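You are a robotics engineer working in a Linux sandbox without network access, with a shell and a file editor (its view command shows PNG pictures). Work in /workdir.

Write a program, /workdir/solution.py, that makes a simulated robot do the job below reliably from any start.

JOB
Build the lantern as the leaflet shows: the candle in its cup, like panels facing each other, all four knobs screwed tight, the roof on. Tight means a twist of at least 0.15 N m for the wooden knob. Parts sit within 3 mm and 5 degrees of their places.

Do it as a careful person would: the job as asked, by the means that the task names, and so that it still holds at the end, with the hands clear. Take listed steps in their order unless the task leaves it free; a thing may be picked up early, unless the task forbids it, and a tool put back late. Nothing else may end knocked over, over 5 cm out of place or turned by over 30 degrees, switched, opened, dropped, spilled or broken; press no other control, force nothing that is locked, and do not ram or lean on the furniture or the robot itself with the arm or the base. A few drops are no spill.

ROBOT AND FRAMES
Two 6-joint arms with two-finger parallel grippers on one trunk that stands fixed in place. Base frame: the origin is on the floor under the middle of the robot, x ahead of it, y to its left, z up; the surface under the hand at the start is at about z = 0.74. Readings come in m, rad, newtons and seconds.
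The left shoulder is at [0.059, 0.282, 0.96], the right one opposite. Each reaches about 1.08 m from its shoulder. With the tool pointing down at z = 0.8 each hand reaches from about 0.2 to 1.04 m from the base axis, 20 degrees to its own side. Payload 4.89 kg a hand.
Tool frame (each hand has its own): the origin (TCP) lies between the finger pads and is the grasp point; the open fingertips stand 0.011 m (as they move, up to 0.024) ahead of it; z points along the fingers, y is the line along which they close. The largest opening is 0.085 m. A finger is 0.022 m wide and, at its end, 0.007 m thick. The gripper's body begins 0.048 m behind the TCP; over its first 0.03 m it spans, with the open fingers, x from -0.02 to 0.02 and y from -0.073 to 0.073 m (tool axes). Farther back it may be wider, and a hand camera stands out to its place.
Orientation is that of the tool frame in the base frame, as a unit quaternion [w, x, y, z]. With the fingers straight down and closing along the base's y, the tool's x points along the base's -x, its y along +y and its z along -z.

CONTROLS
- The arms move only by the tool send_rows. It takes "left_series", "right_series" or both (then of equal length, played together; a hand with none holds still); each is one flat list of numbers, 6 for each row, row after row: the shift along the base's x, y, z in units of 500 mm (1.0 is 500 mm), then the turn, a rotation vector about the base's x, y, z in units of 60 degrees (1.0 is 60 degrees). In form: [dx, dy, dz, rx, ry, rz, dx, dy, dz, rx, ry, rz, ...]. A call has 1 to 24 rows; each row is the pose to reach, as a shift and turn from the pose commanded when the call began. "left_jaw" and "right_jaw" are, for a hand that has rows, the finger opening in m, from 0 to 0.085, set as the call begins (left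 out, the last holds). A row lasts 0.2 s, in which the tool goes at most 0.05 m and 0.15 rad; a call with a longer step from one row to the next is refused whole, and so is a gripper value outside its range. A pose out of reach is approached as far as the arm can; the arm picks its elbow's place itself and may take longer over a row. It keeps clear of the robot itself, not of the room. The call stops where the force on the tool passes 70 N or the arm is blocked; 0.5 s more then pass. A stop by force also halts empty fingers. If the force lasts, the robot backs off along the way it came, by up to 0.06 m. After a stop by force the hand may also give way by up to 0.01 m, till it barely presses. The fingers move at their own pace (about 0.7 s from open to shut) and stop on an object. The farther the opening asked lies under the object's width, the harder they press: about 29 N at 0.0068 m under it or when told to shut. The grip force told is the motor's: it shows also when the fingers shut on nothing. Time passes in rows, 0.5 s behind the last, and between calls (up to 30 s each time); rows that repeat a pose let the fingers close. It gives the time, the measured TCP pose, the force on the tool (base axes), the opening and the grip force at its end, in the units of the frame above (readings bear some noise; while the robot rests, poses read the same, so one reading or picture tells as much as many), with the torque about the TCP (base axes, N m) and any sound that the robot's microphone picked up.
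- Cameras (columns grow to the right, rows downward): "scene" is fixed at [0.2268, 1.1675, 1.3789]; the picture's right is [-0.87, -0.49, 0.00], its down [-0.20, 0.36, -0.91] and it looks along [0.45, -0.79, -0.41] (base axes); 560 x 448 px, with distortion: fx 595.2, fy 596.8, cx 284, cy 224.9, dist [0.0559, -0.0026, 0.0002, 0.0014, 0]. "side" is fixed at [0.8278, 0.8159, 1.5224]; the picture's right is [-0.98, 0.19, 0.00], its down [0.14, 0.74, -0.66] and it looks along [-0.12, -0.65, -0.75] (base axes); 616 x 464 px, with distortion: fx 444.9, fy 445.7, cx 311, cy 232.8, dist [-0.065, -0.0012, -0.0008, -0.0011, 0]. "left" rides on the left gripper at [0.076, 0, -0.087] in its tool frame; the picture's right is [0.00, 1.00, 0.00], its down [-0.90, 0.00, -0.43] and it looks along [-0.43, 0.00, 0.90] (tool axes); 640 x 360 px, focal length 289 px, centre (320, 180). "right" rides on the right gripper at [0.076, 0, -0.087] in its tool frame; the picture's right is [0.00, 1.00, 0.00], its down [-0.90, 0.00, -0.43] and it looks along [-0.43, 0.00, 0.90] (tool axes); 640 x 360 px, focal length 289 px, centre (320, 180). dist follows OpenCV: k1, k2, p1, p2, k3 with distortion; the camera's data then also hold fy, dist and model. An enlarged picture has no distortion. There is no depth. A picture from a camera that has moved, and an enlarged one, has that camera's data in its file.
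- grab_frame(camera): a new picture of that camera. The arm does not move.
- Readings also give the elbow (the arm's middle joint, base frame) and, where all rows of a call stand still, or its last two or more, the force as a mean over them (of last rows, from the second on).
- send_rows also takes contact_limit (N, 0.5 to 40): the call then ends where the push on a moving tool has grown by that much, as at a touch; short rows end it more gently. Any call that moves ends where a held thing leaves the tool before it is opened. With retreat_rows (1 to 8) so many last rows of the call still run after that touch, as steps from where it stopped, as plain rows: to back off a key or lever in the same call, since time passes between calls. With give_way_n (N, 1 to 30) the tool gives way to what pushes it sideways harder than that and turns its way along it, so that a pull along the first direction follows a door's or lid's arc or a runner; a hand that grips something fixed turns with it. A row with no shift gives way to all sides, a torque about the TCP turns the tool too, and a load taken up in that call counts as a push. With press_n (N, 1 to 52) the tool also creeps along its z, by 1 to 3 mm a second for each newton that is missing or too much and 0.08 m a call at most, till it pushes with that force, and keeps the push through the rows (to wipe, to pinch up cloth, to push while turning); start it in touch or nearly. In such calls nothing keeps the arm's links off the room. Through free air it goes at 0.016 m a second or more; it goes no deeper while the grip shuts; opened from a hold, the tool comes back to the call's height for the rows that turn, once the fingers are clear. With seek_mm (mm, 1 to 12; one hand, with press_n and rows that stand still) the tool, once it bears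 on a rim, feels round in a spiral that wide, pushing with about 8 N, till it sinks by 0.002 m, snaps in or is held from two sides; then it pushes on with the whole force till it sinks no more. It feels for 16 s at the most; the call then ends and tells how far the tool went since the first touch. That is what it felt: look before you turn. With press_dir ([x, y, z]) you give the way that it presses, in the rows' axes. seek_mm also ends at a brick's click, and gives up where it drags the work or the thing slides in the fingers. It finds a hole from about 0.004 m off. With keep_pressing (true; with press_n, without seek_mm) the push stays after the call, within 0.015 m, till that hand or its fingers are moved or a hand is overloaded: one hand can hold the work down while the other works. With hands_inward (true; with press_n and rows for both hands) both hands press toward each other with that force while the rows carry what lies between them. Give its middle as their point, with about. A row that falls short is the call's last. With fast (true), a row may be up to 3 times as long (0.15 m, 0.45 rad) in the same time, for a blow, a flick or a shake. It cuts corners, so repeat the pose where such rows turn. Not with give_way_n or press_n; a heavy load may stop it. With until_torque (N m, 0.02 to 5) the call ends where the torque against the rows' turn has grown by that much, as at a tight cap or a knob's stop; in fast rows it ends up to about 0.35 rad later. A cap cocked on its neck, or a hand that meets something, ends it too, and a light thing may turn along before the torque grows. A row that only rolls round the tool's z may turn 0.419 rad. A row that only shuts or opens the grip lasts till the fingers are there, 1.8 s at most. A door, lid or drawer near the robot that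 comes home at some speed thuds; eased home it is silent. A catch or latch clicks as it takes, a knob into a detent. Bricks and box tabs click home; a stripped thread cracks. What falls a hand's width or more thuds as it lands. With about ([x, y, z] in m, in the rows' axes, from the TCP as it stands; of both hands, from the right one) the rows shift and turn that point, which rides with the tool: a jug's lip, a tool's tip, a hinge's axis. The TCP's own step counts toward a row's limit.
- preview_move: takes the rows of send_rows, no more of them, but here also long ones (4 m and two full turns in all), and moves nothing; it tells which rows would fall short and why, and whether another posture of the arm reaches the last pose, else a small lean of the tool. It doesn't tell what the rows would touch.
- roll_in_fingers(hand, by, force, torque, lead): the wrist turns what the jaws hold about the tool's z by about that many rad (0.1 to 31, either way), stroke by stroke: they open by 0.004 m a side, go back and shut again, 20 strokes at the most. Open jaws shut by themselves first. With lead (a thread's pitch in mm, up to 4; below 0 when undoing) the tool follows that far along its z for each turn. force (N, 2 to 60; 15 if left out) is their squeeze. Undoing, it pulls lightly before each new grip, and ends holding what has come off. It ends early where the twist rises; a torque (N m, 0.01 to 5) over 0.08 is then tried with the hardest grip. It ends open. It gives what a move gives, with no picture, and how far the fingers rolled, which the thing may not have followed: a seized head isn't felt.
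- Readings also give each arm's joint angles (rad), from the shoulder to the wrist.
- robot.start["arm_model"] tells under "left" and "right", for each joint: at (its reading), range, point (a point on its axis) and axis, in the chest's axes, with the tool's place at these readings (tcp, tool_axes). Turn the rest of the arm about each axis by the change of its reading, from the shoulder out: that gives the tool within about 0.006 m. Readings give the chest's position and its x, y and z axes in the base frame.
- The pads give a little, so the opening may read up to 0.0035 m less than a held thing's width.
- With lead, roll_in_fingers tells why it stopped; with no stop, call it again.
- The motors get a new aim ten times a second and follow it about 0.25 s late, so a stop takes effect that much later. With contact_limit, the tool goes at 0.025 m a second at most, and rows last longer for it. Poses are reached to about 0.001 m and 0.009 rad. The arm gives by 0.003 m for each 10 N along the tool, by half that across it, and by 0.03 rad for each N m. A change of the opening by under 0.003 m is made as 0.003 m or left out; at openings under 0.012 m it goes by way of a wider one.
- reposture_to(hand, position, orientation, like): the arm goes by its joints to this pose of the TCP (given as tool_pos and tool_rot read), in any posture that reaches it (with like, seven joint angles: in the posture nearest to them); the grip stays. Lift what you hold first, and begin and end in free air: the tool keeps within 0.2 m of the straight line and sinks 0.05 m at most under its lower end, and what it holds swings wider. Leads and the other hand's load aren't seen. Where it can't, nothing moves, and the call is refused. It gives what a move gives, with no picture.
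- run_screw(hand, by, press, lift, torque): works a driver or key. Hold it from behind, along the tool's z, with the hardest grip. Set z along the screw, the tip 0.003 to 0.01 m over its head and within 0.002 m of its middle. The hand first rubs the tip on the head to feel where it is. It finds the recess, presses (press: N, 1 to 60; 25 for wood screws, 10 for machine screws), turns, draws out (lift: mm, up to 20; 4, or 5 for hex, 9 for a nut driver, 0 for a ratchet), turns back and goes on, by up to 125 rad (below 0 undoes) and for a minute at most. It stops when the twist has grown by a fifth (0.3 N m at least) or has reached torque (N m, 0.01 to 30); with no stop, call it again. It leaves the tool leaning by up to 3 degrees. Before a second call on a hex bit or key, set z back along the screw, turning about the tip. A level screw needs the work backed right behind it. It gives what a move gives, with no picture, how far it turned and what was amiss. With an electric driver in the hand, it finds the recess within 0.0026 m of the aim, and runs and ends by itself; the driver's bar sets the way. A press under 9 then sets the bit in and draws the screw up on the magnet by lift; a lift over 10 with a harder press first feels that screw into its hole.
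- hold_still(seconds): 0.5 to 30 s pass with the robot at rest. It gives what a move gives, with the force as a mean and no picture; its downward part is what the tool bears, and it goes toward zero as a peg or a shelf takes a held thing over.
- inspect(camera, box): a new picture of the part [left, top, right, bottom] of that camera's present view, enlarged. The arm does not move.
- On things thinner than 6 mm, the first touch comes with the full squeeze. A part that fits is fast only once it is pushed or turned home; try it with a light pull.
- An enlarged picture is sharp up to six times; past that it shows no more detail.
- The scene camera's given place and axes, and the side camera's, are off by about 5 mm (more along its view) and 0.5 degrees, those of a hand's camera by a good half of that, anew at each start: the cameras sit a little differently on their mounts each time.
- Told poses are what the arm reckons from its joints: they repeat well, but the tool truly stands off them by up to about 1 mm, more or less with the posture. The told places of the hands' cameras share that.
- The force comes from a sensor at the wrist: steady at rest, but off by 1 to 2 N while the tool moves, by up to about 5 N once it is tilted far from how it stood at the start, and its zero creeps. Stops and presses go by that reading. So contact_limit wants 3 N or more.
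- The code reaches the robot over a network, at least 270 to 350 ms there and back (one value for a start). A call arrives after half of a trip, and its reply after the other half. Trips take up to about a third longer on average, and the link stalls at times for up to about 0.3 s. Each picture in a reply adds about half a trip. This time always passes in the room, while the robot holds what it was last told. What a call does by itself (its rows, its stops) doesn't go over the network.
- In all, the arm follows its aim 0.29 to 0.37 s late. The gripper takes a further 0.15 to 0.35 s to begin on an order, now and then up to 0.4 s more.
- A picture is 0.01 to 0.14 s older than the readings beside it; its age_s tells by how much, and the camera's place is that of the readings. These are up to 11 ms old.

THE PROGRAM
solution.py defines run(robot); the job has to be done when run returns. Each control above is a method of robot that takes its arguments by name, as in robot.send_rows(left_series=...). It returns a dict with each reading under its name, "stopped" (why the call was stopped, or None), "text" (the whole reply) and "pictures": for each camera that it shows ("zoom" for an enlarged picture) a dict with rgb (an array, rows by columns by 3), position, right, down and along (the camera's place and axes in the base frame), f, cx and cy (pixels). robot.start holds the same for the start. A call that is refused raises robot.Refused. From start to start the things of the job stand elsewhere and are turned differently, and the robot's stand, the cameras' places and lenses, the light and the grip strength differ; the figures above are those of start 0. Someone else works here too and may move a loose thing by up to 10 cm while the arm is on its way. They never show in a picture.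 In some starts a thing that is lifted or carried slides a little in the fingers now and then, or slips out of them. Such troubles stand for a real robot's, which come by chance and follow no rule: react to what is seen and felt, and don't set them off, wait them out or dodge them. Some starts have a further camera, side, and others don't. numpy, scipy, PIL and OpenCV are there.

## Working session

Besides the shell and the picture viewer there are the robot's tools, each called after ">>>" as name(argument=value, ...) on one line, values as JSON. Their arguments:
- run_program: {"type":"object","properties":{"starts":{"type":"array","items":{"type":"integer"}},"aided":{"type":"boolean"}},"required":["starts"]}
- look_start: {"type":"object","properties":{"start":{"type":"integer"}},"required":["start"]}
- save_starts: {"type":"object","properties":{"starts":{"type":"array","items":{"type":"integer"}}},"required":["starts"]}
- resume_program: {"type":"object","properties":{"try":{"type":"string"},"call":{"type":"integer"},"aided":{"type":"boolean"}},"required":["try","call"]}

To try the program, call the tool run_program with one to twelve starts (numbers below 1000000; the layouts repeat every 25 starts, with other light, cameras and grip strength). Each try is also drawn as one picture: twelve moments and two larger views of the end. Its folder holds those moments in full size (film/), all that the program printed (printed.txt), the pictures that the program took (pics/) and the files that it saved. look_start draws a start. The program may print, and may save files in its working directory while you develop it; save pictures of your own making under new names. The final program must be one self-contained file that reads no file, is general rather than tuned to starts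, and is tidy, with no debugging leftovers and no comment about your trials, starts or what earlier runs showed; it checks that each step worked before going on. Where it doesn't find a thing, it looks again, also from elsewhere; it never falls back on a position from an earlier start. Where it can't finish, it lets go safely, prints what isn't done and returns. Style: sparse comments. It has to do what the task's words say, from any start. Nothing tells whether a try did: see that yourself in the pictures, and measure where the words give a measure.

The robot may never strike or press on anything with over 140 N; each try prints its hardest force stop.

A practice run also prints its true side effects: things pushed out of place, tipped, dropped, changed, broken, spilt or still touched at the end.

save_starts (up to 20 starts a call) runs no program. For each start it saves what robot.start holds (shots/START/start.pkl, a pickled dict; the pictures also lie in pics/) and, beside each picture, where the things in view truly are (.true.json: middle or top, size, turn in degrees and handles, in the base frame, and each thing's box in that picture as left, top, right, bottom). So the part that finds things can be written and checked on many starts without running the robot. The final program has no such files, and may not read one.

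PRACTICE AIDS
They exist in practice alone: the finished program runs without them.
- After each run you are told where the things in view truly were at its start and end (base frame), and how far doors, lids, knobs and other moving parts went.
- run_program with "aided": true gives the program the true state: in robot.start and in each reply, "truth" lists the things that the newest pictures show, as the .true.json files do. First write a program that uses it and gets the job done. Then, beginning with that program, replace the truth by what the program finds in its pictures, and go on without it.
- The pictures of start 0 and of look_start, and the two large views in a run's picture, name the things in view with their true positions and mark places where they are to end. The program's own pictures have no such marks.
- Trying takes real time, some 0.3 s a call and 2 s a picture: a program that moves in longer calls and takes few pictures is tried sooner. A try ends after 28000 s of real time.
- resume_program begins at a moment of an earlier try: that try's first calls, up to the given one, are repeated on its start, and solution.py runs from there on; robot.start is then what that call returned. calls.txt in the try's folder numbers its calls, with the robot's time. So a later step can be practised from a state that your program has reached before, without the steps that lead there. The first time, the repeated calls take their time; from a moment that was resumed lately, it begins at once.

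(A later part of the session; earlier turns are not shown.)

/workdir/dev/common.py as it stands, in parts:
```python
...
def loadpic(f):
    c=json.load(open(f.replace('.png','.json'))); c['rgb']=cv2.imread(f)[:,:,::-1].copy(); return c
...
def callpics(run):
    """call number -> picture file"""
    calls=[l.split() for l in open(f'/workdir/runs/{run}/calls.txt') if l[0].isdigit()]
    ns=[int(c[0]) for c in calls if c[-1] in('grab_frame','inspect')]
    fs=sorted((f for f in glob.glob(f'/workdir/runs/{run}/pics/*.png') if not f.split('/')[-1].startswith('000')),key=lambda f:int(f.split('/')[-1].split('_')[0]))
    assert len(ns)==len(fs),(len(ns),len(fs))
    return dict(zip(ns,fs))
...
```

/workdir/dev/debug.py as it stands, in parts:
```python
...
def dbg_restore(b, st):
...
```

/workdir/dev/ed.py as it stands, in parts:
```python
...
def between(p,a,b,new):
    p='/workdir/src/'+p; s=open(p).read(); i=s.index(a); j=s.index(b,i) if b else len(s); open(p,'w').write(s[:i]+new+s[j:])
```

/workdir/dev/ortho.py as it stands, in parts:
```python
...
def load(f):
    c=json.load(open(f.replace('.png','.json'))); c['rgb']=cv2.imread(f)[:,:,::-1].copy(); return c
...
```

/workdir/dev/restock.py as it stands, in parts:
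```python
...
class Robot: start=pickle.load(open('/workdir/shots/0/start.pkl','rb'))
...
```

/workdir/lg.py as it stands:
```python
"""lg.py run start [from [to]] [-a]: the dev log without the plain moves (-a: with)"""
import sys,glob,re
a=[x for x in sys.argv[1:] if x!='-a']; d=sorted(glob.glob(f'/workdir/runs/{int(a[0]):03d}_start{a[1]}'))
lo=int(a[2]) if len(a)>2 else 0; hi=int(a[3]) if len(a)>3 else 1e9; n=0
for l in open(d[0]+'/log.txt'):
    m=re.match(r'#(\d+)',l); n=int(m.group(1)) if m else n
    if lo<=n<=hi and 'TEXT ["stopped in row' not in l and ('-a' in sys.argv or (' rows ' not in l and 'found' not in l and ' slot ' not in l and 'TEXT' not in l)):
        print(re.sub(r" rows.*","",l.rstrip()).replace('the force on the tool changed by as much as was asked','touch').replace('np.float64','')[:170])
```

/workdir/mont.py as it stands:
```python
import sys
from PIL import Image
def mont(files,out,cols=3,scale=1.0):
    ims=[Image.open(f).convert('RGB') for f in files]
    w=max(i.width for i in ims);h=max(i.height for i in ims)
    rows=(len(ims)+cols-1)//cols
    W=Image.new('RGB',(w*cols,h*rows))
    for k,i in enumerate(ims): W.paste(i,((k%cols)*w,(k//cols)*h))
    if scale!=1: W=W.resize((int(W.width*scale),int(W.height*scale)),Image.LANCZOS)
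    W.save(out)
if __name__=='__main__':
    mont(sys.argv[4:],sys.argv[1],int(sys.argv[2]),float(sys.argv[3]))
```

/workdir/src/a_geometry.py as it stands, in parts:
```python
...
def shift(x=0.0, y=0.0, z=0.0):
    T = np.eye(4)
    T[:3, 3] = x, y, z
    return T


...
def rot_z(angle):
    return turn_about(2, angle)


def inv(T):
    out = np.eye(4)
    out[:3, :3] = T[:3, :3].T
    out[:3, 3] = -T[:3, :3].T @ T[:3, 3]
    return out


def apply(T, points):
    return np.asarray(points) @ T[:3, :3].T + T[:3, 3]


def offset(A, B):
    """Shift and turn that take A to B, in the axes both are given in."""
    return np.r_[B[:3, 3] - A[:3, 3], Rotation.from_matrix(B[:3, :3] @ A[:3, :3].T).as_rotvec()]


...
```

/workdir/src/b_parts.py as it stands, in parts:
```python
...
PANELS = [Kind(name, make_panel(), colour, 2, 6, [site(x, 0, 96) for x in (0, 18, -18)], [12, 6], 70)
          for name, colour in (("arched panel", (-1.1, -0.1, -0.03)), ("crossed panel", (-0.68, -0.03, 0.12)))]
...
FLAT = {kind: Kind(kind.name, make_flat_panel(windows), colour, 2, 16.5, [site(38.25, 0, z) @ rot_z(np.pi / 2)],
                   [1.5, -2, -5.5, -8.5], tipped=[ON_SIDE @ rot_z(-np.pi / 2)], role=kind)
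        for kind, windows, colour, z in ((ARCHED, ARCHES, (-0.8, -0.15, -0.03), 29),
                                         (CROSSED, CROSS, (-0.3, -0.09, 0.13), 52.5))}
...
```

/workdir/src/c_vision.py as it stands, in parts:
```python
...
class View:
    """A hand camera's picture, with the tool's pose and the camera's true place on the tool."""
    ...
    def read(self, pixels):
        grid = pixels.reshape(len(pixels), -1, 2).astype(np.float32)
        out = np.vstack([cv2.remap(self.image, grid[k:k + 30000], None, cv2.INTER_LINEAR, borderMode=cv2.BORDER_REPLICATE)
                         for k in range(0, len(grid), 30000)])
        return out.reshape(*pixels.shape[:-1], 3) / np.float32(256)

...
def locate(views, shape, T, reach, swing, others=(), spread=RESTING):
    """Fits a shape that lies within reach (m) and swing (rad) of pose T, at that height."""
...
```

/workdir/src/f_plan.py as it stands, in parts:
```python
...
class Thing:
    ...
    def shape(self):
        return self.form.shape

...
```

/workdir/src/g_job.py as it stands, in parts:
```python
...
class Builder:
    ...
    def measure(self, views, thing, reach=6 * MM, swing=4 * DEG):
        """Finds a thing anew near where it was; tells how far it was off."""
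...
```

```bash
cd /workdir && cat src/f_plan.py; cat dev/debug.py exp/inj1.py
```

```text
# ---------------------------------------------------------------- the table and the ways across it

CRUISE = TABLE + 0.17
ARM_RADIUS = 0.062
LIFT = 0.025
ROD_CIRCLE = norm(RODS[0]) * MM
TRAILER = ROD_CIRCLE + 0.08 * np.sqrt(2)


class Thing:
    """Something on the table, in the form that it is seen and held by. Once built in, seat is its pose on the base."""

    def __init__(self, form, T, spread=RESTING):
        self.kind, self.form, self.pose, self.spread = form.role, form, T, spread
        self.seat, self.tight, self.moves = None, False, 0

    @property
    def shape(self):
        return self.form.shape

    @property
    def fallen(self):
        return lean(self.pose) > 45 * DEG


Transfer = collections.namedtuple("Transfer", "hand thing grasp opening target hover cost")


def tilt_cost(T):
    """Nothing for a tool that points down; infinite where it leans too far or its jaws don't close level."""
    tilt = np.arccos((-T[..., 2, 2]).clip(-1, 1))
    return np.where((tilt < 70 * DEG) & (np.abs(T[..., 2, 1]) < 0.2), 1.5 * tilt ** 2 + 0.3 * tilt, np.inf)


def rim_points(vertices):
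    """Points round the shadow of a convex body on the table."""
    corners = vertices[ConvexHull(vertices[:, :2]).vertices, :2]
    corners = corners[::1 + len(corners) // 13]
    return np.vstack([np.linspace(a, b, 1 + int(norm(b - a) / 0.01), endpoint=False) for a, b in loop(corners)])


def heading_vector(angle):
    return np.stack([np.cos(angle), np.sin(angle)], -1)


def drawn(states, rod, bearing, distance):
    """Where the base (x, y, heading) gets when one rod is raised and led off at a bearing: the far corner trails."""
    facing = states[..., 2] + (rod + 0.5) * np.pi / 2
    swing = bearing - 2 * np.arctan(np.tan(bearing / 2) * np.exp(-distance / TRAILER))
    middle = (states[..., :2] + ROD_CIRCLE * (heading_vector(facing) - heading_vector(facing + swing))
              + distance[..., None] * heading_vector(facing + bearing))
    return np.concatenate([middle, (states[..., 2] + swing)[..., None]], -1)


class Scene:
    def __init__(self):
        self.things = []
        self.corners = None

    def all(self, *kinds):
        return [thing for thing in self.things if thing.kind in kinds]

    def loose(self, *kinds):
        return [thing for thing in self.all(*kinds) if thing.seat is None]

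    def built(self, *kinds):
        return [thing for thing in self.all(*kinds) if thing.seat is not None]

    def lacks(self, kind):
        return kind.count - len(self.all(kind))

    def has_room_for(self, thing):
        """Whether a thing can be there beside the others; parts may sit in the rack and in the lantern."""
        hosts = self.all(LEAFLET) + self.all(RACK) * (thing.kind in PANELS)
        if thing.spread is PERCHED:
            hosts += [part for part in self.all(BASE) + self.built(CUP, POST, FRAME) if part.kind is not thing.kind]
        return all(gap(thing.shape, thing.pose, *body) > -4 * MM for body in self.bodies(*hosts))

    @property
    def base(self):
        return self.all(BASE)[0]

    def put(self, thing, T):
        thing.pose = T
        for part in self.things:
            if thing.kind is BASE and part.seat is not None:
                part.pose = T @ part.seat

    def seat(self, thing, seat, seen):
        """Counts a part as built in; a knob keeps the turn that it was seen with."""
        thing.seat = seat @ rot_z(heading(inv(self.base.pose @ seat) @ seen) * (thing.kind is KNOB))
        thing.pose = self.base.pose @ thing.seat

    def bodies(self, *without):
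        return [(thing.shape, thing.pose) for thing in self.things if thing not in without]

    def clearance(self, hand, T, opening, bodies, load=None):
        """The room round the arm at tool pose T, and round its load (a shape and its grip)."""
        shape = gripper(round(max(opening, 0) / MM))
        if lowest(shape, T) < TABLE + 1.2 * MM:
            return -1.0
        points = hand.forward(hand.joints(T))[1]
        points = points[points[:, 2] < TABLE + 0.22 + ARM_RADIUS]
        least = min([lowest(load[0], T @ load[1]) - TABLE if load else 1, 0.03, *(points[:, 2] - TABLE - ARM_RADIUS)])
        for body in bodies:
            least = min(least, gap(shape, T, *body))
            if load:
                least = min(least, gap(load[0], T @ load[1], *body))
            if len(points):
                least = min(least, body[0].distance(apply(inv(body[1]), points)).min() - ARM_RADIUS)
        return least

    def room_along(self, hand, poses, opening, bodies, load=None, needed=0.0):
        if not np.isfinite(hand.strain(np.array(poses))).all():
            return -1.0
        least = 1.0
        for T in poses:
            least = min(least, self.clearance(hand, T, opening, bodies, load))
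            if least < needed:
                break
        return least

    def room_at(self, spots, bodies, berth=0.0):
        """How far these places on the table are from its edge and from the bodies, tall ones given a berth."""
        room = np.minimum(spots[..., :2] - self.corners[0], self.corners[1] - spots[..., :2]).min(-1)
        for shape, T in bodies:
            room = np.minimum(room, outside(footprint(shape, T), spots) - berth * (highest(shape, T) - TABLE))
        return room

    def detour(self, hand, sweep, bodies, load):
        """The sweep, bent so that its load passes over bare table rather than over other things."""
        middles = np.array([apply(T @ load[1], load[0].middle) for T in sweep])
        a, b, t = middles[0], middles[-1], np.linspace(0, 1, len(sweep))[:, None]
        bows = grid(0.32, 0.08)[:, None]
        ways = (a + (b - a) * t * t * (3 - 2 * t) + 3 * t * (1 - t) * ((1 - t) * bows[:, None] + t * bows)).reshape(-1, len(t), 3)
        size = norm(load[0].vertices[:, :2]).max() + 0.04
        reach = norm(CELLS[..., :2] - hand.shoulder[:2]) - max(0.85, *norm(middles[:, :2] - hand.shoulder[:2]))
        toll = 1 + 10 * (1 - self.room_at(CELLS, bodies) / size).clip(0, 1.5) + 500 * reach.clip(0)
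        tolls = ndimage.map_coordinates(toll, np.moveaxis(ways[..., :2] - CELLS[0, 0, :2], -1, 0) / CELL, order=0, cval=50)
        way = ways[(norm(np.diff(ways, axis=1)) * (tolls[:, 1:] + tolls[:, :-1])).sum(1).argmin()]
        return [shift(*(place - middle)[:2]) @ T for place, middle, T in zip(way, middles, sweep)]

    def route(self, hand, start, goal, opening, bodies, load=None, tries=40, careful=False):
        """Poses that lead up, over everything and down to the goal, or None; a careful route is slow and may detour."""
        ends = min(self.clearance(hand, T, opening, bodies, load) for T in (start, goal))
        needed = min(0.012, 0.6 * ends) if ends > 0 else ends - MM
        shapes = [(gripper(round(max(opening, 0) / MM)), np.eye(4))] + [load] * bool(load)
        rises = [max(0, CRUISE - min(lowest(shape, T @ grip) for shape, grip in shapes)) for T in (start, goal)]
        direct = norm(goal[:3, 3] - start[:3, 3]) < 0.05
        dice = np.random.default_rng(0)
        for attempt in range(tries):
            noise = dice.normal(size=(2, 6)) * [0.025, 0.025, 0.01, 0.2, 0.2, 0.2] * (attempt > 3)
            first, last = (hand.pulled_in(moved(raised(T, rise + 0.025 * (attempt % 4)), twist))
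                           for T, rise, twist in zip((start, goal), (0, 0) if direct and not attempt else rises, noise))
            if not np.isfinite(hand.strain(np.array([first, last]))).all():
                continue
            sweeps = [hand.sweep(first, last)]
            if careful and len(sweeps[0]) > 2 and attempt < 4:
                sweeps.insert(0, self.detour(hand, subdivided([first] + sweeps[0], 0.013, 0.05), bodies, load))
            for sweep in sweeps:
                poses = line(start, first) + sweep + line(last, goal)
                fine = subdivided([start] + poses, 0.015, 0.06)
                if self.room_along(hand, fine, opening, bodies, load, needed) >= needed:
                    return fine if careful else poses
        return None

    def standoff(self, hand, thing, grasp):
        """Where the hand waits over a thing, with the fingers clear of it."""
        T = thing.pose @ grasp
        return hand.pulled_in(raised(T, min(0.075, highest(thing.shape, thing.pose) - T[2, 3] + 0.05)))

    def room_to_take(self, hand, thing, grasp):
        """The least room on the way down to a thing and up with it, and the opening to come with."""
        T, others = thing.pose @ grasp, self.bodies(thing)
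        room = self.room_along(hand, [T, raised(T, LIFT)], thing.form.width, others, needed=MM)
        if room < MM:
            return room, 0.0
        way = line(self.standoff(hand, thing, grasp), T, 0.012)[::-1]
        options = []
        for spare in (0.016, 0.009):
            opening = thing.form.width + spare
            own = min(gap(gripper(round(opening / MM)), P, thing.shape, thing.pose) for P in way)
            options.append((min(room, self.room_along(hand, way, opening, others, needed=MM), 3 * own - 4 * MM,
                                0.6 * spare), opening))
        return max(options)

    def room_to_leave(self, hand, thing, grasp, target, hover):
        T = target @ grasp
        way = [T] + line(T, raised(T, hover), 0.015)
        return self.room_along(hand, way, thing.form.width + 0.008, self.bodies(thing), needed=0.7 * MM)

    def plan(self, hands, thing, targets, hover, upright=False, surcharge=None, patience=400):
        """The best way for one hand to take a thing straight to one of the target poses, or None."""
        kind, options = thing.form, []
        for hand in hands:
            picks = thing.pose @ kind.grasps
            costs = kind.costs + tilt_cost(picks) + np.maximum(hand.strain(picks), hand.strain(raised(picks, LIFT)))
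            costs += 0.03 * np.abs(hand.joints(picks)[:, 5] - hand.joints(hand.pose)[5])
            costs[(picks[:, 2, :3] @ gripper(round(kind.width / MM)).vertices.T).min(1) + picks[:, 2, 3]
                  < TABLE + 1.2 * MM] = np.inf
            usable = np.flatnonzero(np.isfinite(costs))
            places = np.array(targets)[:, None] @ kind.grasps[usable]
            total = (costs[usable] + tilt_cost(places) + 0.03 * np.abs(hand.joints(places)[..., 5])
                     + np.maximum(hand.strain(places), hand.strain(raised(places, hover))))
            total[upright & (places[..., 2, 2] > -0.999)] = np.inf
            options += [(total[t, g], hand, usable[g], t) for t, g in zip(*np.nonzero(np.isfinite(total)))]
        best = None
        taking = functools.cache(lambda hand, g: self.room_to_take(hand, thing, kind.grasps[g]))
        for cost, hand, g, t in sorted(options, key=lambda option: option[0]):
            if patience < 0 or (best and cost > best.cost - 0.1):
                break
            room, opening = taking(hand, g)
            if room < MM:
                continue
            patience -= 1 + 5 * bool(best)
            grasp, target = kind.grasps[g], targets[t]
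            cost += 0.6 * max(0, 1 - room / 0.009)
            if (best and cost > best.cost) or self.room_to_leave(hand, thing, grasp, target, hover) < 0.7 * MM:
                continue
            patience -= 10
            if self.route(hand, raised(thing.pose @ grasp, LIFT), raised(target @ grasp, hover), kind.width,
                          self.bodies(thing), (thing.shape, inv(grasp)), tries=10):
                best = Transfer(hand, thing, grasp, opening, target, hover, cost)
        return best

    def free_spots(self, thing, rest, hands, keep_out=()):
        """Roomy places on the table within easy reach of one of the hands, the handiest first."""
        size = norm(apply(rest, thing.shape.vertices)[:, :2]).max()
        spots = CELLS[::5, ::5].reshape(-1, 3)
        room = self.room_at(spots, self.bodies(thing) + list(keep_out), 0.2)
        reach = np.min([norm(spots[:, :2] - hand.shoulder[:2]) for hand in hands], axis=0)
        wanted = size + (0.1 if thing.fallen else 0.04)
        costs = norm(spots - thing.pose[:3, 3]) + 3 * (reach - 0.8).clip(0) + 6 * (wanted - room).clip(0)
        chosen = []
        for spot in spots[[k for k in np.argsort(costs) if room[k] > size + 0.005 and reach[k] < 0.89]]:
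            if all(norm(spot - other) > 0.05 for other in chosen):
                chosen.append(spot)
        return chosen[:14]

    def stretch(self, hands, states):
        """How hard it is to build on a base at these states (x, y, heading)."""
        rods = states[..., None, :2] + ROD_CIRCLE * heading_vector(states[..., 2:] + np.arange(0.5, 4) * np.pi / 2)
        rack = self.all(RACK)[0].pose[:3, 3]
        near, far = (norm(rods - hand.shoulder[:2]).max(-1) for hand in sorted(hands, key=lambda h: norm(h.shoulder - rack)))
        overhang = self.corners[0][0] + 0.02 - rods[..., 0].min(-1)
        return sum((excess.clip(0) / 0.015) ** 2 for excess in (near - 0.86, far - 0.875, overhang))

    def base_ways(self, hands):
        """Ways for the base to where both hands can work on it, the best first, by a beam search over straight pulls.

        Each is a list of pulls (a rod and the base's states) and the things that are in its way."""
        here = np.r_[self.base.pose[:2, 3], heading(self.base.pose)]
        things = [t for t in self.things if t.seat is None and t.kind not in (BASE, *PANELS)]
        rims = [np.vstack([rim_points(apply(t.pose, solid)) for solid in t.shape.solids]) for t in things]
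        points, firsts = np.vstack(rims).astype(np.float32), np.cumsum([0] + [len(rim) for rim in rims[:-1]])
        fixed = np.array([t.kind in (RACK, LEAFLET) for t in things])

        def rooms(states):
            states = states.astype(np.float32)
            x, y = np.moveaxis(points - states[..., None, :2], -1, 0)
            c, s = np.cos(states[..., 2:]), np.sin(states[..., 2:])
            return np.minimum.reduceat(np.maximum(np.abs(c * x + s * y), np.abs(c * y - s * x)), firsts, -1) - 0.08

        def crowding(room):
            return 0.5 * (1 - room / 0.035).clip(0, 1).sum(-1)

        needed = np.minimum(np.where(fixed, 0.009, 0.014), rooms(here) - 1.5 * MM)
        rod, bearing, distance = np.meshgrid(range(4), np.arange(-90, 91, 15) * DEG, np.arange(1, 7) * 0.015, indexing="ij")
        beam = [(0.0, here, [], np.zeros(len(things), bool))]
        ways = [(self.stretch(hands, here) + crowding(rooms(here)), [], beam[0][3])]
        for _ in range(6):
            options = []
            for spent, state, pulls, moved_aside in beam:
                states = drawn(state, rod, bearing, distance)
                room = rooms(states)
                hit = np.logical_or.accumulate(room < needed, axis=2) | moved_aside
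                held_at = state[:2] + ROD_CIRCLE * heading_vector(state[2] + (rod + 0.5) * np.pi / 2)
                reach = np.min([norm(held_at - hand.shoulder[:2]) for hand in hands], axis=0)
                costs = (spent + 0.3 + distance * (2 + np.abs(bearing)) + 12 * (reach - 0.88).clip(0)
                         + 99 * (states[..., 0] < self.corners[0][0] + 0.06))
                stretch, toll = self.stretch(hands, states), hit @ np.where(fixed, 99, 1)
                finals = costs + toll + stretch + crowding(np.where(hit, 1, room))
                promise = costs + toll + 0.15 * np.sqrt(stretch)
                for k in {*np.argsort(promise, axis=None)[:40], finals.argmin()}:
                    k = np.unravel_index(k, promise.shape)
                    way = pulls + [(k[0], np.vstack([state, states[k[:2]][:k[2] + 1]]))]
                    options.append((promise[k], costs[k], states[k], way, hit[k]))
                    ways.append((finals[k], way, hit[k]))
            cells = {}
            for _, *node in sorted(options, key=lambda option: option[0]):
                cells.setdefault((*np.round(node[1] / [0.012, 0.012, 0.12]), *node[3]), node)
            beam = list(cells.values())[:90]
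        return [(pulls, [t for t, in_way in zip(things, hit) if in_way])
                for cost, pulls, hit in sorted(ways, key=lambda way: way[0]) if cost < 99]

    def plan_base(self, hands):
        """The next pull on the base as hand, grasp and poses, then the whole way and what is in it; None if it stays."""
        tried = set()
        for pulls, blockers in self.base_ways(hands):
            if not pulls or len(tried) > 40:
                return None
            poses = [np.array([shift(x, y, self.base.pose[2, 3]) @ rot_z(a) for x, y, a in states]) for _, states in pulls]
            if pulls[0][1].tobytes() not in tried:
                tried.add(pulls[0][1].tobytes())
                carrier = self.base_carrier(hands, pulls[0][0], poses[0], self.bodies(self.base, *blockers))
                if carrier:
                    return *carrier, poses[0], np.vstack(poses), blockers
        return None

    def base_carrier(self, hands, rod, poses, bodies):
        own = norm(BASE.grasps[:, :2, 3] - RODS[rod] * MM) < 0.03
        options = []
        for hand in hands:
            tools = poses[:, None] @ BASE.grasps[own]
            costs = BASE.costs[own] + (hand.strain(tools) + 2 * tilt_cost(tools)).max(0)
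            costs[np.abs(np.diff(hand.joints(tools)[..., 5], axis=0)).max(0) > 1] = np.inf
            options += [(cost, hand, grasp) for cost, grasp in zip(costs, BASE.grasps[own]) if cost < 3]
        for _, hand, grasp in sorted(options, key=lambda option: option[0])[:30]:
            if (self.room_to_take(hand, self.base, grasp)[0] > 3 * MM
                    and self.room_along(hand, list(poses @ grasp), 0.016, bodies) > 8 * MM):
                return hand, grasp
        return None


# ---- development only
import os, resource, pickle, time, traceback
_D = {'n': 0, 'robot': None, 'draw': True}
def _fmt(a):
    if isinstance(a, Hand):
        return f"{a.name[0].upper()} {_fmt(a.pose)} w{a.opening*1000:.1f} F{a.force.round(1).tolist()} T{a.torque.round(2).tolist()}" + (f" STOP[{a.stopped}]" if a.stopped else "")
    if isinstance(a, np.ndarray) and a.shape == (4, 4):
        tilt = lean(a) / DEG
        return "(%.1f %.1f %.1f|%.1f t%.1f)" % (*a[:3, 3] * 1000, heading(a) / DEG, min(tilt, 180 - tilt) if tilt > 125 else tilt)
    if isinstance(a, np.ndarray) and a.shape == (6,):
        return "<%.2f %.2f %.2f|%.2f %.2f %.2f>" % (*a[:3] * 1000, *a[3:] / DEG)
    return str(a)
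def dbg(*a):
    with open('log.txt', 'a') as f: print(f"#{_D['n']}", *map(_fmt, a), file=f)
def dbg_draw(name, views, items, others):
    if not _D['draw']: return
    v = views[0]; im = (v.image // 256).astype(np.uint8)
    for sh, T in items:
        P, _ = visible_outline(v, sh, T, others)
        for p in v.project(apply(T, P)): cv2.circle(im, tuple(np.round(p * 16).astype(int)), 10, (255, 0, 0), -1, cv2.LINE_AA, 4)
    cv2.imwrite(f"d{_D['n']:04d}_{name}.jpg", im[:, :, ::-1])
class _Spy:
    def __init__(s, r): s.r = r; s.start = r.start; s.Refused = r.Refused; s.b = None
    def __getattr__(s, k):
        def call(**kw):
            _D['n'] += 1
            r = getattr(s.r, k)(**kw)
            extra = [l for l in r['text'].split('\n') if not l.startswith(('left', 'right', 'chest', 'clock'))]
            if extra and k not in ('grab_frame', 'inspect'): dbg('TEXT', extra)
            return r
        return call
def dbg_state(b):
    st = dict(things=[(t.kind.name, t.pose, t.seat) for t in b.scene.things], corners=b.scene.corners, mounts=[h.mount for h in b.hands], n=_D['n'])
    pickle.dump(st, open(f"state{_D['n']:04d}.pkl", 'wb'))
def dbg_restore(b, st):
    kinds = {k.name: k for k in (LEAFLET, RACK, BASE, *STEPS)}
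    for name, T, seat in st['things']:
        b.scene.things.append(Thing(kinds[name], np.array(T))); b.scene.things[-1].seat = None if seat is None else np.array(seat); b.scene.things[-1].tight = True
    b.scene.corners = np.array(st['corners']); _D['n'] = st['n']
    for h, m in zip(b.hands, st['mounts']): h.mount[:] = m; b.calibrated.add(h)
    first = b.survey
    def skip(): b.survey = first
    if not RESURVEY: b.survey = skip
def dbg_run(b):
    b.robot = _Spy(b.robot)
    for h in b.hands: h.robot = b.robot
    if RESUME: dbg_restore(b, RESUME)
    dbg_inject(b); inner = b.build_in
    def build_in(kind):
        dbg_state(b); dbg('=====', kind.name, 'cpu %.0f' % time.process_time(), 'rss', resource.getrusage(resource.RUSAGE_SELF).ru_maxrss // 1024); inner(kind)
    b.build_in = build_in
    try:
        b.work()
    except Exception:
        dbg(traceback.format_exc()); print(traceback.format_exc().splitlines()[-1])
INJECT = {}; RESURVEY = False
def dbg_inject(b):
    """INJECT[start] = [(kind name, nth long carry, share of the level way, tilt deg, tilt heading)]"""
    m = re.search(r'start(\d+)', os.getcwd())
    todo = list(INJECT.get(int(m[1]) if m else None, INJECT.get(None, [])))
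    dbg('cwd', os.getcwd(), todo)
    seen = collections.Counter(); move = Hand.move
    def dropping(h, poses, **o):
        if h.held and 'jaw' in o and norm(poses[-1][:2, 3] - h.pose[:2, 3]) > 0.08:
            name = h.held.kind.name; seen[name] += 1
            for ev in todo:
                if ev[:2] == (name, seen[name]):
                    d = np.cumsum([0] + [norm(A[:2, 3] - B[:2, 3]) for A, B in zip(poses, poses[1:])])
                    k = int(np.searchsorted(d, ev[2] * d[-1] if ev[2] > 0 else d[-1] + ev[2]))
                    move(h, poses[:k]); rest = poses[k:k + 4]
                    if ev[3]:
                        T = moved(h.pose, [0, 0, 0, *(ev[3] * DEG * np.r_[heading_vector(ev[4] * DEG), 0])])
                        move(h, line(h.pose, T)); rest = [h.pose] * 3
                    t, h.held = h.held, None
                    dbg('INJECT', name, h.pose @ h.grip)
                    h.follow(rest, jaw=t.form.width + 0.012); h.held = t; h.set_jaw(0)
        return move(h, poses, **o)
    Hand.move = dropping
INJECT = {
 25: [('post', 1, 0.5, 30, 0), ('knob', 1, 0.5, 50, 90)],
 26: [('candle', 1, 0.5, 40, 90), ('arched panel', 1, 0.5, 0, 0)],
 27: [('crossed panel', 1, 0.5, 20, 0), ('roof', 1, 0.5, 0, 0)],
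 28: [('cup', 1, 0.5, 0, 0), ('top frame', 1, 0.5, 0, 0), ('knob', 2, 0.5, 0, 0)],
 29: [('post', 2, -0.03, 0, 0), ('knob', 3, -0.01, 0, 0)],
 31: [('arched panel', 2, -0.03, 0, 0), ('roof', 1, -0.03, 0, 0)],
 33: [('cup', 1, -0.03, 0, 0), ('candle', 1, -0.03, 0, 0), ('top frame', 1, -0.04, 0, 0)],
}
```

```bash
cd /workdir && python3 lg.py 017 26 150 180 -a | cut -c1-220; ls runs/017_start26 | head -60
```

```text
#151 R (780.8 -250.9 1049.2|85.1 t0.1) w85.1 F[-0.3, 0.5, -0.7] T[-0.06, -0.03, 0.03]
#153 R (800.7 -449.9 1049.8|84.6 t0.3) w85.1 F[-0.4, 0.6, -0.3] T[-0.07, -0.05, 0.0]
#155 R (780.6 -420.3 1049.8|175.3 t35.0) w85.1 F[0.6, 0.3, -0.5] T[0.01, 0.07, -0.03]
#156   lantern (733.2 -12.8 739.9|62.1 t0.2) <0.23 0.47 -0.52|0.06 0.15 -0.03> q 0.60 n 4121
#156   slot arched panel (811.4 115.1 746.1|90.2 t0.1) 0.56 0.85
#156   slot crossed panel (853.8 115.2 745.9|90.1 t0.1) 0.61 0.71
#156   slot arched panel (896.0 115.2 745.6|89.9 t0.1) 0.58 0.51
#156   slot crossed panel (937.6 114.1 746.2|90.2 t0.1) 0.47 0.65
#156   found arched panel (811.4 115.1 746.1|90.2 t0.1) standing 0.64
#156   found arched panel (896.0 115.2 745.6|89.9 t0.1) standing 0.52
#156   slot arched panel (811.4 115.1 746.1|90.2 t0.1) 0.56 0.85
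#156   slot crossed panel (853.8 115.2 745.9|90.1 t0.1) 0.61 0.71
#156   slot arched panel (896.0 115.2 745.6|89.9 t0.1) 0.58 0.51
#156   slot crossed panel (937.6 114.1 746.2|90.2 t0.1) 0.47 0.65
#156   found crossed panel (853.8 115.2 745.9|90.1 t0.1) standing 0.64
#156   found crossed panel (937.6 114.1 746.2|90.2 t0.1) standing 0.47
#156   found top frame (1114.2 -508.6 738.5|7.3 t0.1) standing 0.63
#156   found roof (844.0 -584.9 739.7|28.1 t0.0) standing 0.5
#156   found post (1016.1 234.6 740.3|18.5 t0.1) standing 0.61
#156   found post (746.5 197.7 740.8|-0.7 t0.0) standing 0.61
#156   found post (845.9 252.7 740.5|62.8 t0.0) standing 0.57
#156   found post (848.9 300.4 740.3|30.0 t0.1) standing 0.55
#156   found post (1039.8 239.3 738.7|10.3 t0.1) standing 0.27
#156   found post (1039.2 239.0 739.2|9.8 t0.1) standing 0.27
#156   found post (1180.1 -350.0 740.1|92.9 t0.0) standing 0.19
#156   found post (1160.8 -351.4 740.1|87.6 t0.0) standing 0.18
#156   found post (883.2 295.5 739.3|62.9 t0.1) standing 0.17
#156   found post (885.6 271.8 740.1|35.9 t0.0) standing 0.16
#156   found post (1118.3 -337.1 739.1|1.2 t0.0) standing 0.16
#156   found candle (704.6 -222.8 739.8|0.0 t0.0) standing 0.27
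#156   found candle (701.6 -198.4 739.9|-0.0 t0.0) standing 0.24
#156   found candle (914.0 -280.2 739.8|-0.0 t0.0) standing 0.2
#156   found candle (914.1 -280.2 739.8|-0.0 t0.0) standing 0.2
#156   found candle (822.2 -458.3 740.2|0.0 t0.0) standing 0.2
#156   found knob (1051.8 -246.4 738.6|9.1 t0.0) standing 0.52
#156   found knob (960.9 -248.2 739.4|36.2 t0.0) standing 0.52
#156   found knob (904.9 -282.9 739.1|13.5 t0.0) standing 0.51
#156   found knob (814.0 -460.6 739.8|22.8 t0.0) standing 0.51
#156   found knob (698.7 575.1 739.4|16.6 t0.0) standing 0.13
#156   found knob (667.1 618.9 739.9|22.2 t0.0) standing 0.13
#156   found knob (725.6 618.4 739.7|5.3 t0.0) standing 0.12
#156   found knob (730.4 573.4 740.3|8.4 t0.0) standing 0.1
#156   check candle <0.02 -0.33 -1.35|-0.00 -0.01 0.00> q 0.30 0.25 n 262
#156   found knob (814.0 -460.6 739.8|22.8 t0.0) on_lantern 0.51
#156   found candle (707.1 -244.0 761.0|-82.5 t90.0) toppled 0.63
#156   found candle (707.1 -244.0 761.0|-82.5 t90.0) perched 0.63
#156 ===== candle cpu 62 rss 302
#156 plan candle right (701.0 -196.8 768.4|-82.6 t37.5) -> (697.7 -240.0 787.6|-180.0 t52.5) 2.47
#157 R (701.0 -196.6 863.0|-82.8 t37.3) w58.4 F[-0.6, 1.3, 1.3] T[-0.05, -0.09, 0.02]
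#158 R (701.2 -196.4 832.2|-82.5 t37.5) w58.4 F[-0.8, 1.3, 1.1] T[-0.06, -0.13, 0.05]
#159   measure candle (707.7 -243.9 761.9|-82.5 t90.0) <0.60 0.04 0.89|0.01 0.00 0.05> q 0.80 n 72
#160 R (702.4 -196.3 768.7|-82.5 t37.5) w58.4 F[-0.2, 0.9, 1.5] T[0.02, -0.04, 0.0]
#161 R (702.4 -196.2 769.0|-82.4 t37.4) w41.6 F[-0.2, 0.8, 1.0] T[-0.01, -0.07, 0.02]
#161   width 0.0416
#162 R (702.3 -196.1 793.8|-82.4 t37.4) w41.6 F[-0.5, 1.0, -0.5] T[-0.09, -0.09, 0.01]
#163 R (703.8 -201.6 915.9|-106.9 t30.5) w41.6 F[-0.2, 1.2, 0.0] T[-0.09, -0.04, -0.03]
#164 R (701.6 -222.8 904.9|-135.1 t29.6) w41.6 F[0.4, 1.2, -0.3] T[-0.12, 0.06, -0.07]
#165 R (698.0 -240.1 959.0|-179.6 t52.5) w41.6 F[0.8, 0.2, -1.7] T[0.04, 0.0, -0.03]
#166 R (698.1 -239.8 817.1|179.5 t52.8) w41.6 F[0.5, 0.7, -1.0] T[-0.02, 0.04, -0.08]
#167   grip candle <-0.51 0.05 1.61|0.10 -0.14 -0.13> q 0.71 0.71 n 54
#168 R (696.8 -240.0 810.7|179.7 t52.5) w41.6 F[0.8, 0.4, -1.0] T[0.02, 0.08, -0.03]
#169 R (696.8 -239.8 810.5|-179.9 t52.5) w41.6 F[0.4, 0.3, -1.3] T[0.04, 0.0, -0.01]
#170 R (696.8 -239.9 810.4|-179.9 t52.1) w41.6 F[0.4, 0.1, -1.2] T[0.05, 0.03, 0.0]
#171 R (697.1 -240.0 804.6|-179.9 t52.4) w41.6 F[1.0, 0.4, -0.4] T[0.03, 0.01, -0.02] STOP[stopped in row 3 (right hand): touch; the commanded pose now lies on the row's 
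#171   lowered <0.60 0.12 15.99|-0.11 0.04 0.15>
#172 R (696.9 -239.9 806.6|-179.8 t52.4) w41.6 F[0.5, 0.5, -1.4] T[0.01, -0.02, -0.04]
#173 R (697.5 -240.0 804.7|-179.9 t52.4) w41.6 F[0.7, 0.2, 0.5] T[0.06, 0.06, 0.01] STOP[stopped in row 3 (right hand): touch; the commanded pose now lies on the row's li
#173   lowered <1.00 0.12 16.09|-0.11 0.04 0.15>
#174 R (696.7 -240.0 806.6|-179.8 t52.4) w41.6 F[0.8, 0.2, -1.7] T[0.04, 0.0, -0.01]
#175 R (696.6 -239.7 804.5|-179.9 t52.4) w41.6 F[0.5, 0.6, -0.4] T[0.04, 0.05, -0.03] STOP[stopped in row 3 (right hand): touch; the commanded pose now lies on the row's 
#175   lowered <0.10 0.42 15.89|-0.11 0.04 0.15>
#176 R (696.5 -240.1 806.3|-179.8 t52.6) w41.6 F[1.1, 0.1, -1.5] T[0.05, 0.04, 0.0]
#177 R (696.1 -239.7 804.7|-179.7 t52.6) w41.6 F[0.5, 0.5, 0.6] T[0.03, 0.01, -0.04] STOP[stopped in row 3 (right hand): touch; the commanded pose now lies on the row's l
#177   lowered <-0.18 0.39 16.12|-0.16 -0.22 0.26>
#178 R (695.2 -240.5 806.0|179.8 t52.3) w41.6 F[0.4, 0.4, -1.5] T[0.02, -0.01, -0.03]
#179 R (695.2 -240.5 806.1|179.8 t52.3) w51.5 F[0.3, 0.4, -0.9] T[0.02, -0.02, -0.03]
#180 R (694.5 -240.2 856.2|179.8 t52.2) w51.5 F[0.8, 0.6, -1.3] T[0.01, -0.04, -0.08]
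#180 ===== candle cpu 63 rss 338
#180 plan candle right (705.0 -240.0 791.2|180.0 t0.0) -> (733.5 -12.8 817.1|-162.9 t0.2) 0.0
calls.txt
d0044_measure.jpg
d0050_grip.jpg
d0059_measure.jpg
d0067_measure.jpg
d0070_measure.jpg
d0078_measure.jpg
d0080_measure.jpg
d0088_measure.jpg
d0091_measure.jpg
d0100_grip.jpg
d0100_lantern.jpg
d0100_near.jpg
d0108_check.jpg
d0108_lantern.jpg
d0110_measure.jpg
d0156_check.jpg
d0156_lantern.jpg
d0159_measure.jpg
d0167_grip.jpg
d0182_measure.jpg
d0222_check.jpg
d0222_lantern.jpg
d0260_check.jpg
d0260_lantern.jpg
d0298_check.jpg
d0298_lantern.jpg
d0336_check.jpg
d0336_lantern.jpg
film
film.png
log.txt
pics
printed.txt
solution.py
state0088.pkl
state0108.pkl
state0156.pkl
state0180.pkl
state0298.pkl
state0336.pkl
```

```bash
cd /workdir && python3 mont.py m1.png 2 1 runs/017_start26/d0159_measure.jpg runs/017_start26/d0167_grip.jpg
```

```text
(no output)
```

View /workdir/m1.png

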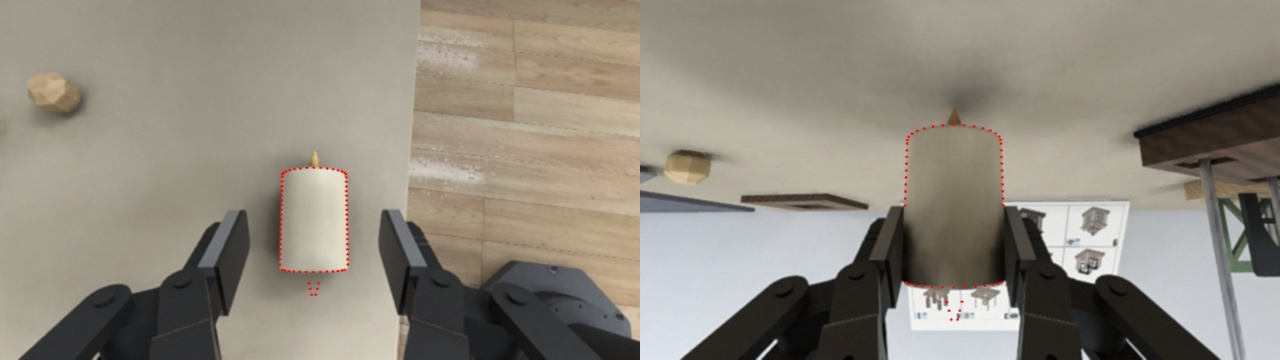

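```bash
cd /workdir && cat dev/ed.py; cat dev/restock.py; ls runs/017_start26/pics | sed -n 55,70p; sed -n 157,160p runs/017_start26/calls.txt | cut -c1-200
```

```text
def sub(p,a,b,n=1):
    p='/workdir/src/'+p; s=open(p).read(); assert a in s,(p,a); open(p,'w').write(s.replace(a,b) if n==0 else s.replace(a,b,n))
def between(p,a,b,new):
    p='/workdir/src/'+p; s=open(p).read(); i=s.index(a); j=s.index(b,i) if b else len(s); open(p,'w').write(s[:i]+new+s[j:])
"""restock.py RUN STATE_N END_CALL [kind x y z] : offline take_stock on a later survey"""
exec(open('/workdir/dev/common.py').read()); exec(open('/workdir/dev/debug.py').read()); _D['draw']=False
class Robot: start=pickle.load(open('/workdir/shots/0/start.pkl','rb'))
def setup(run,stn,end,lost=None):
    P=callpics(run); b=Builder(Robot())
    dbg_restore(b,pickle.load(open(f'/workdir/runs/{run}/state{stn:04d}.pkl','rb')))
    M={h.name:h.mount for h in b.hands}
    ns=[n for n in sorted(P) if n<=end and 'zoom' not in P[n]][-18:]
    V=[View(loadpic(P[n]),M[P[n].split('_')[-1][:-4]],0.085) for n in ns]
    if lost:
        t=[t for t in b.scene.things if t.kind.name.startswith(lost[0]) and t.seat is None][0]; t.pose=shift(*(float(x)*MM for x in lost[1:4]))
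    return b,Survey(V)
if __name__=='__main__':
    a=sys.argv; b,sv=setup(a[1],int(a[2]),int(a[3]),a[4:] or None); t0=time.process_time()
    def dbg(*a):
        if a[0]!='  slot': print(*map(_fmt,a),'%.0fs'%(time.process_time()-t0))
    print(b.take_stock(sv),'%.0fs'%(time.process_time()-t0),resource.getrusage(resource.RUSAGE_SELF).ru_maxrss//1024)
    ims=[draw(v,[(t.shape,t.pose) for t in b.scene.loose(*STEPS)]) for v in sv.views]
    sheet(ims,'/workdir/m1.png',4,0.6)
065_right.json
065_right.png
076_right.json
076_right.png
085_right.json
085_right.png
089_left.json
089_left.png
099_left.json
099_left.png
101_left.json
101_left.png
111_left.json
111_left.png
115_right.json
115_right.png
157 393.3 s send_rows
158 394.5 s send_rows
159 394.8 s grab_frame
160 398.6 s send_rows
```

```bash
cd /workdir && cat dev/common.py && python3 - <<'E'
exec(open('dev/ed.py').read())
between('g_job.py','''        fit = locate(views, thing.shape, thing.pose, reach, swing, others, thing.spread)
''','''        change = offset(thing.pose, fit.pose)''','''        fit = locate(views, thing.shape, thing.pose, reach, swing, others, thing.spread)
        if thing.fallen:
            about = shift(*apply(thing.pose, thing.shape.middle))
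            flipped = locate(views, thing.shape, about @ rot_z(np.pi) @ inv(about) @ thing.pose, 0.02, swing, others,
                             thing.spread)
            dbg('  flipped', round(fit.quality, 2), round(flipped.quality, 2))  # dbg
            fit = flipped if flipped.quality > 1.04 * fit.quality else fit
''')
E
cat > dev/flip.py <<'E'
exec(open('/workdir/dev/restock.py').read().split("if __name__")[0])
def dbg(*a): print(*map(_fmt,a))
run,stn,call,name=sys.argv[1],int(sys.argv[2]),int(sys.argv[3]),sys.argv[4]
P=callpics(run); b=Builder(Robot())
dbg_restore(b,pickle.load(open(f'/workdir/runs/{run}/state{stn:04d}.pkl','rb')))
M={h.name:h.mount for h in b.hands}
v=View(loadpic(P[call]),M[P[call].split('_')[-1][:-4]],float(sys.argv[5]))
t=[t for t in b.scene.things if t.kind.name.startswith(name) and t.fallen][0]
if t.kind in PANELS: t.form=FLAT[t.kind]
for k in range(2): print(b.measure([v],t))
E
python3 dev/flip.py 017_start26 156 159 candle 0.058; grep -n "toppled\|t90\|t89" runs/017_start25/log.txt | head -20
```

```text
import glob,json,pickle,time,sys
def dbg(*a): pass
dbg_draw=dbg_save=dbg
for _f in sorted(glob.glob('/workdir/src/*.py')): exec(compile(open(_f).read(),_f,'exec'))
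np.set_printoptions(precision=2,suppress=True,linewidth=170)
def loadpic(f):
    c=json.load(open(f.replace('.png','.json'))); c['rgb']=cv2.imread(f)[:,:,::-1].copy(); return c
def at(x,y,yaw,z=0.74): return pose((x,y,z),(0,0,yaw*DEG))
def draw(v,items,im=None):
    im=(v.image // 256).astype(np.uint8) if im is None else im
    for sh,T in items:
        P,_=visible_outline(v,sh,T,[])
        for p in v.project(apply(T,P)): cv2.circle(im,tuple(np.round(p*16).astype(int)),10,(255,0,0),-1,cv2.LINE_AA,4)
    return im
def sheet(ims,out,cols=3,scale=1):
    ims=[cv2.resize(i,(640,360)) if i.shape[:2]!=(360,640) else i for i in ims]
    while len(ims)%cols: ims.append(ims[0]*0)
    W=np.vstack([np.hstack(ims[i:i+cols]) for i in range(0,len(ims),cols)])[:,:,::-1]
    cv2.imwrite(out,cv2.resize(W,None,fx=scale,fy=scale,interpolation=cv2.INTER_AREA))
def callpics(run):
    """call number -> picture file"""
    calls=[l.split() for l in open(f'/workdir/runs/{run}/calls.txt') if l[0].isdigit()]
    ns=[int(c[0]) for c in calls if c[-1] in('grab_frame','inspect')]
    fs=sorted((f for f in glob.glob(f'/workdir/runs/{run}/pics/*.png') if not f.split('/')[-1].startswith('000')),key=lambda f:int(f.split('/')[-1].split('_')[0]))
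    assert len(ns)==len(fs),(len(ns),len(fs))
    return dict(zip(ns,fs))
def mounts(run): return dict(zip(HANDS,pickle.load(open(sorted(glob.glob(f'/workdir/runs/{run}/state*'))[0],'rb'))['mounts']))
  flipped 0.8 0.85
  measure candle (700.0 -185.5 762.2|97.5 t90.0) <-7.03 58.48 1.16|0.00 -0.02 -179.90> q 0.85 n 70
0.1952352468319978
  flipped 0.89 0.82
  measure candle (700.0 -185.5 762.7|97.5 t90.0) <-0.01 0.02 0.49|-0.01 -0.00 -0.01> q 0.89 n 70
0.0004928755323587191
93:#42   found knob (968.7 -258.3 740.7|-9.2 t0.0) toppled 0.47
268:#165   found post (624.0 152.1 753.3|-43.6 t90.0) toppled 0.52
274:#168   measure post (623.8 153.4 753.0|37.8 t90.0) <-0.19 1.23 -0.29|-0.02 -0.01 -0.12> q 0.84 n 356
635:#436   found knob (889.7 -294.3 741.0|13.4 t0.0) toppled 0.49
636:#436   found knob (772.0 -49.8 753.3|83.0 t90.0) toppled 0.38
637:#436   found knob (772.0 -49.8 753.3|83.0 t90.0) perched 0.38
702:#497   found knob (969.2 -258.4 740.6|-9.0 t0.0) toppled 0.49
703:#497   found knob (771.8 -50.6 753.7|48.7 t90.0) toppled 0.38
704:#497   found knob (771.8 -50.6 753.7|48.7 t90.0) perched 0.38
737:#535   found knob (889.5 -294.5 741.2|12.8 t0.0) toppled 0.5
772:#573   found knob (890.0 -294.1 740.7|12.8 t0.0) toppled 0.5
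773:#573   found knob (772.3 -50.3 753.1|-124.3 t90.0) toppled 0.39
774:#573   found knob (772.3 -50.3 753.1|-124.3 t90.0) perched 0.39
```

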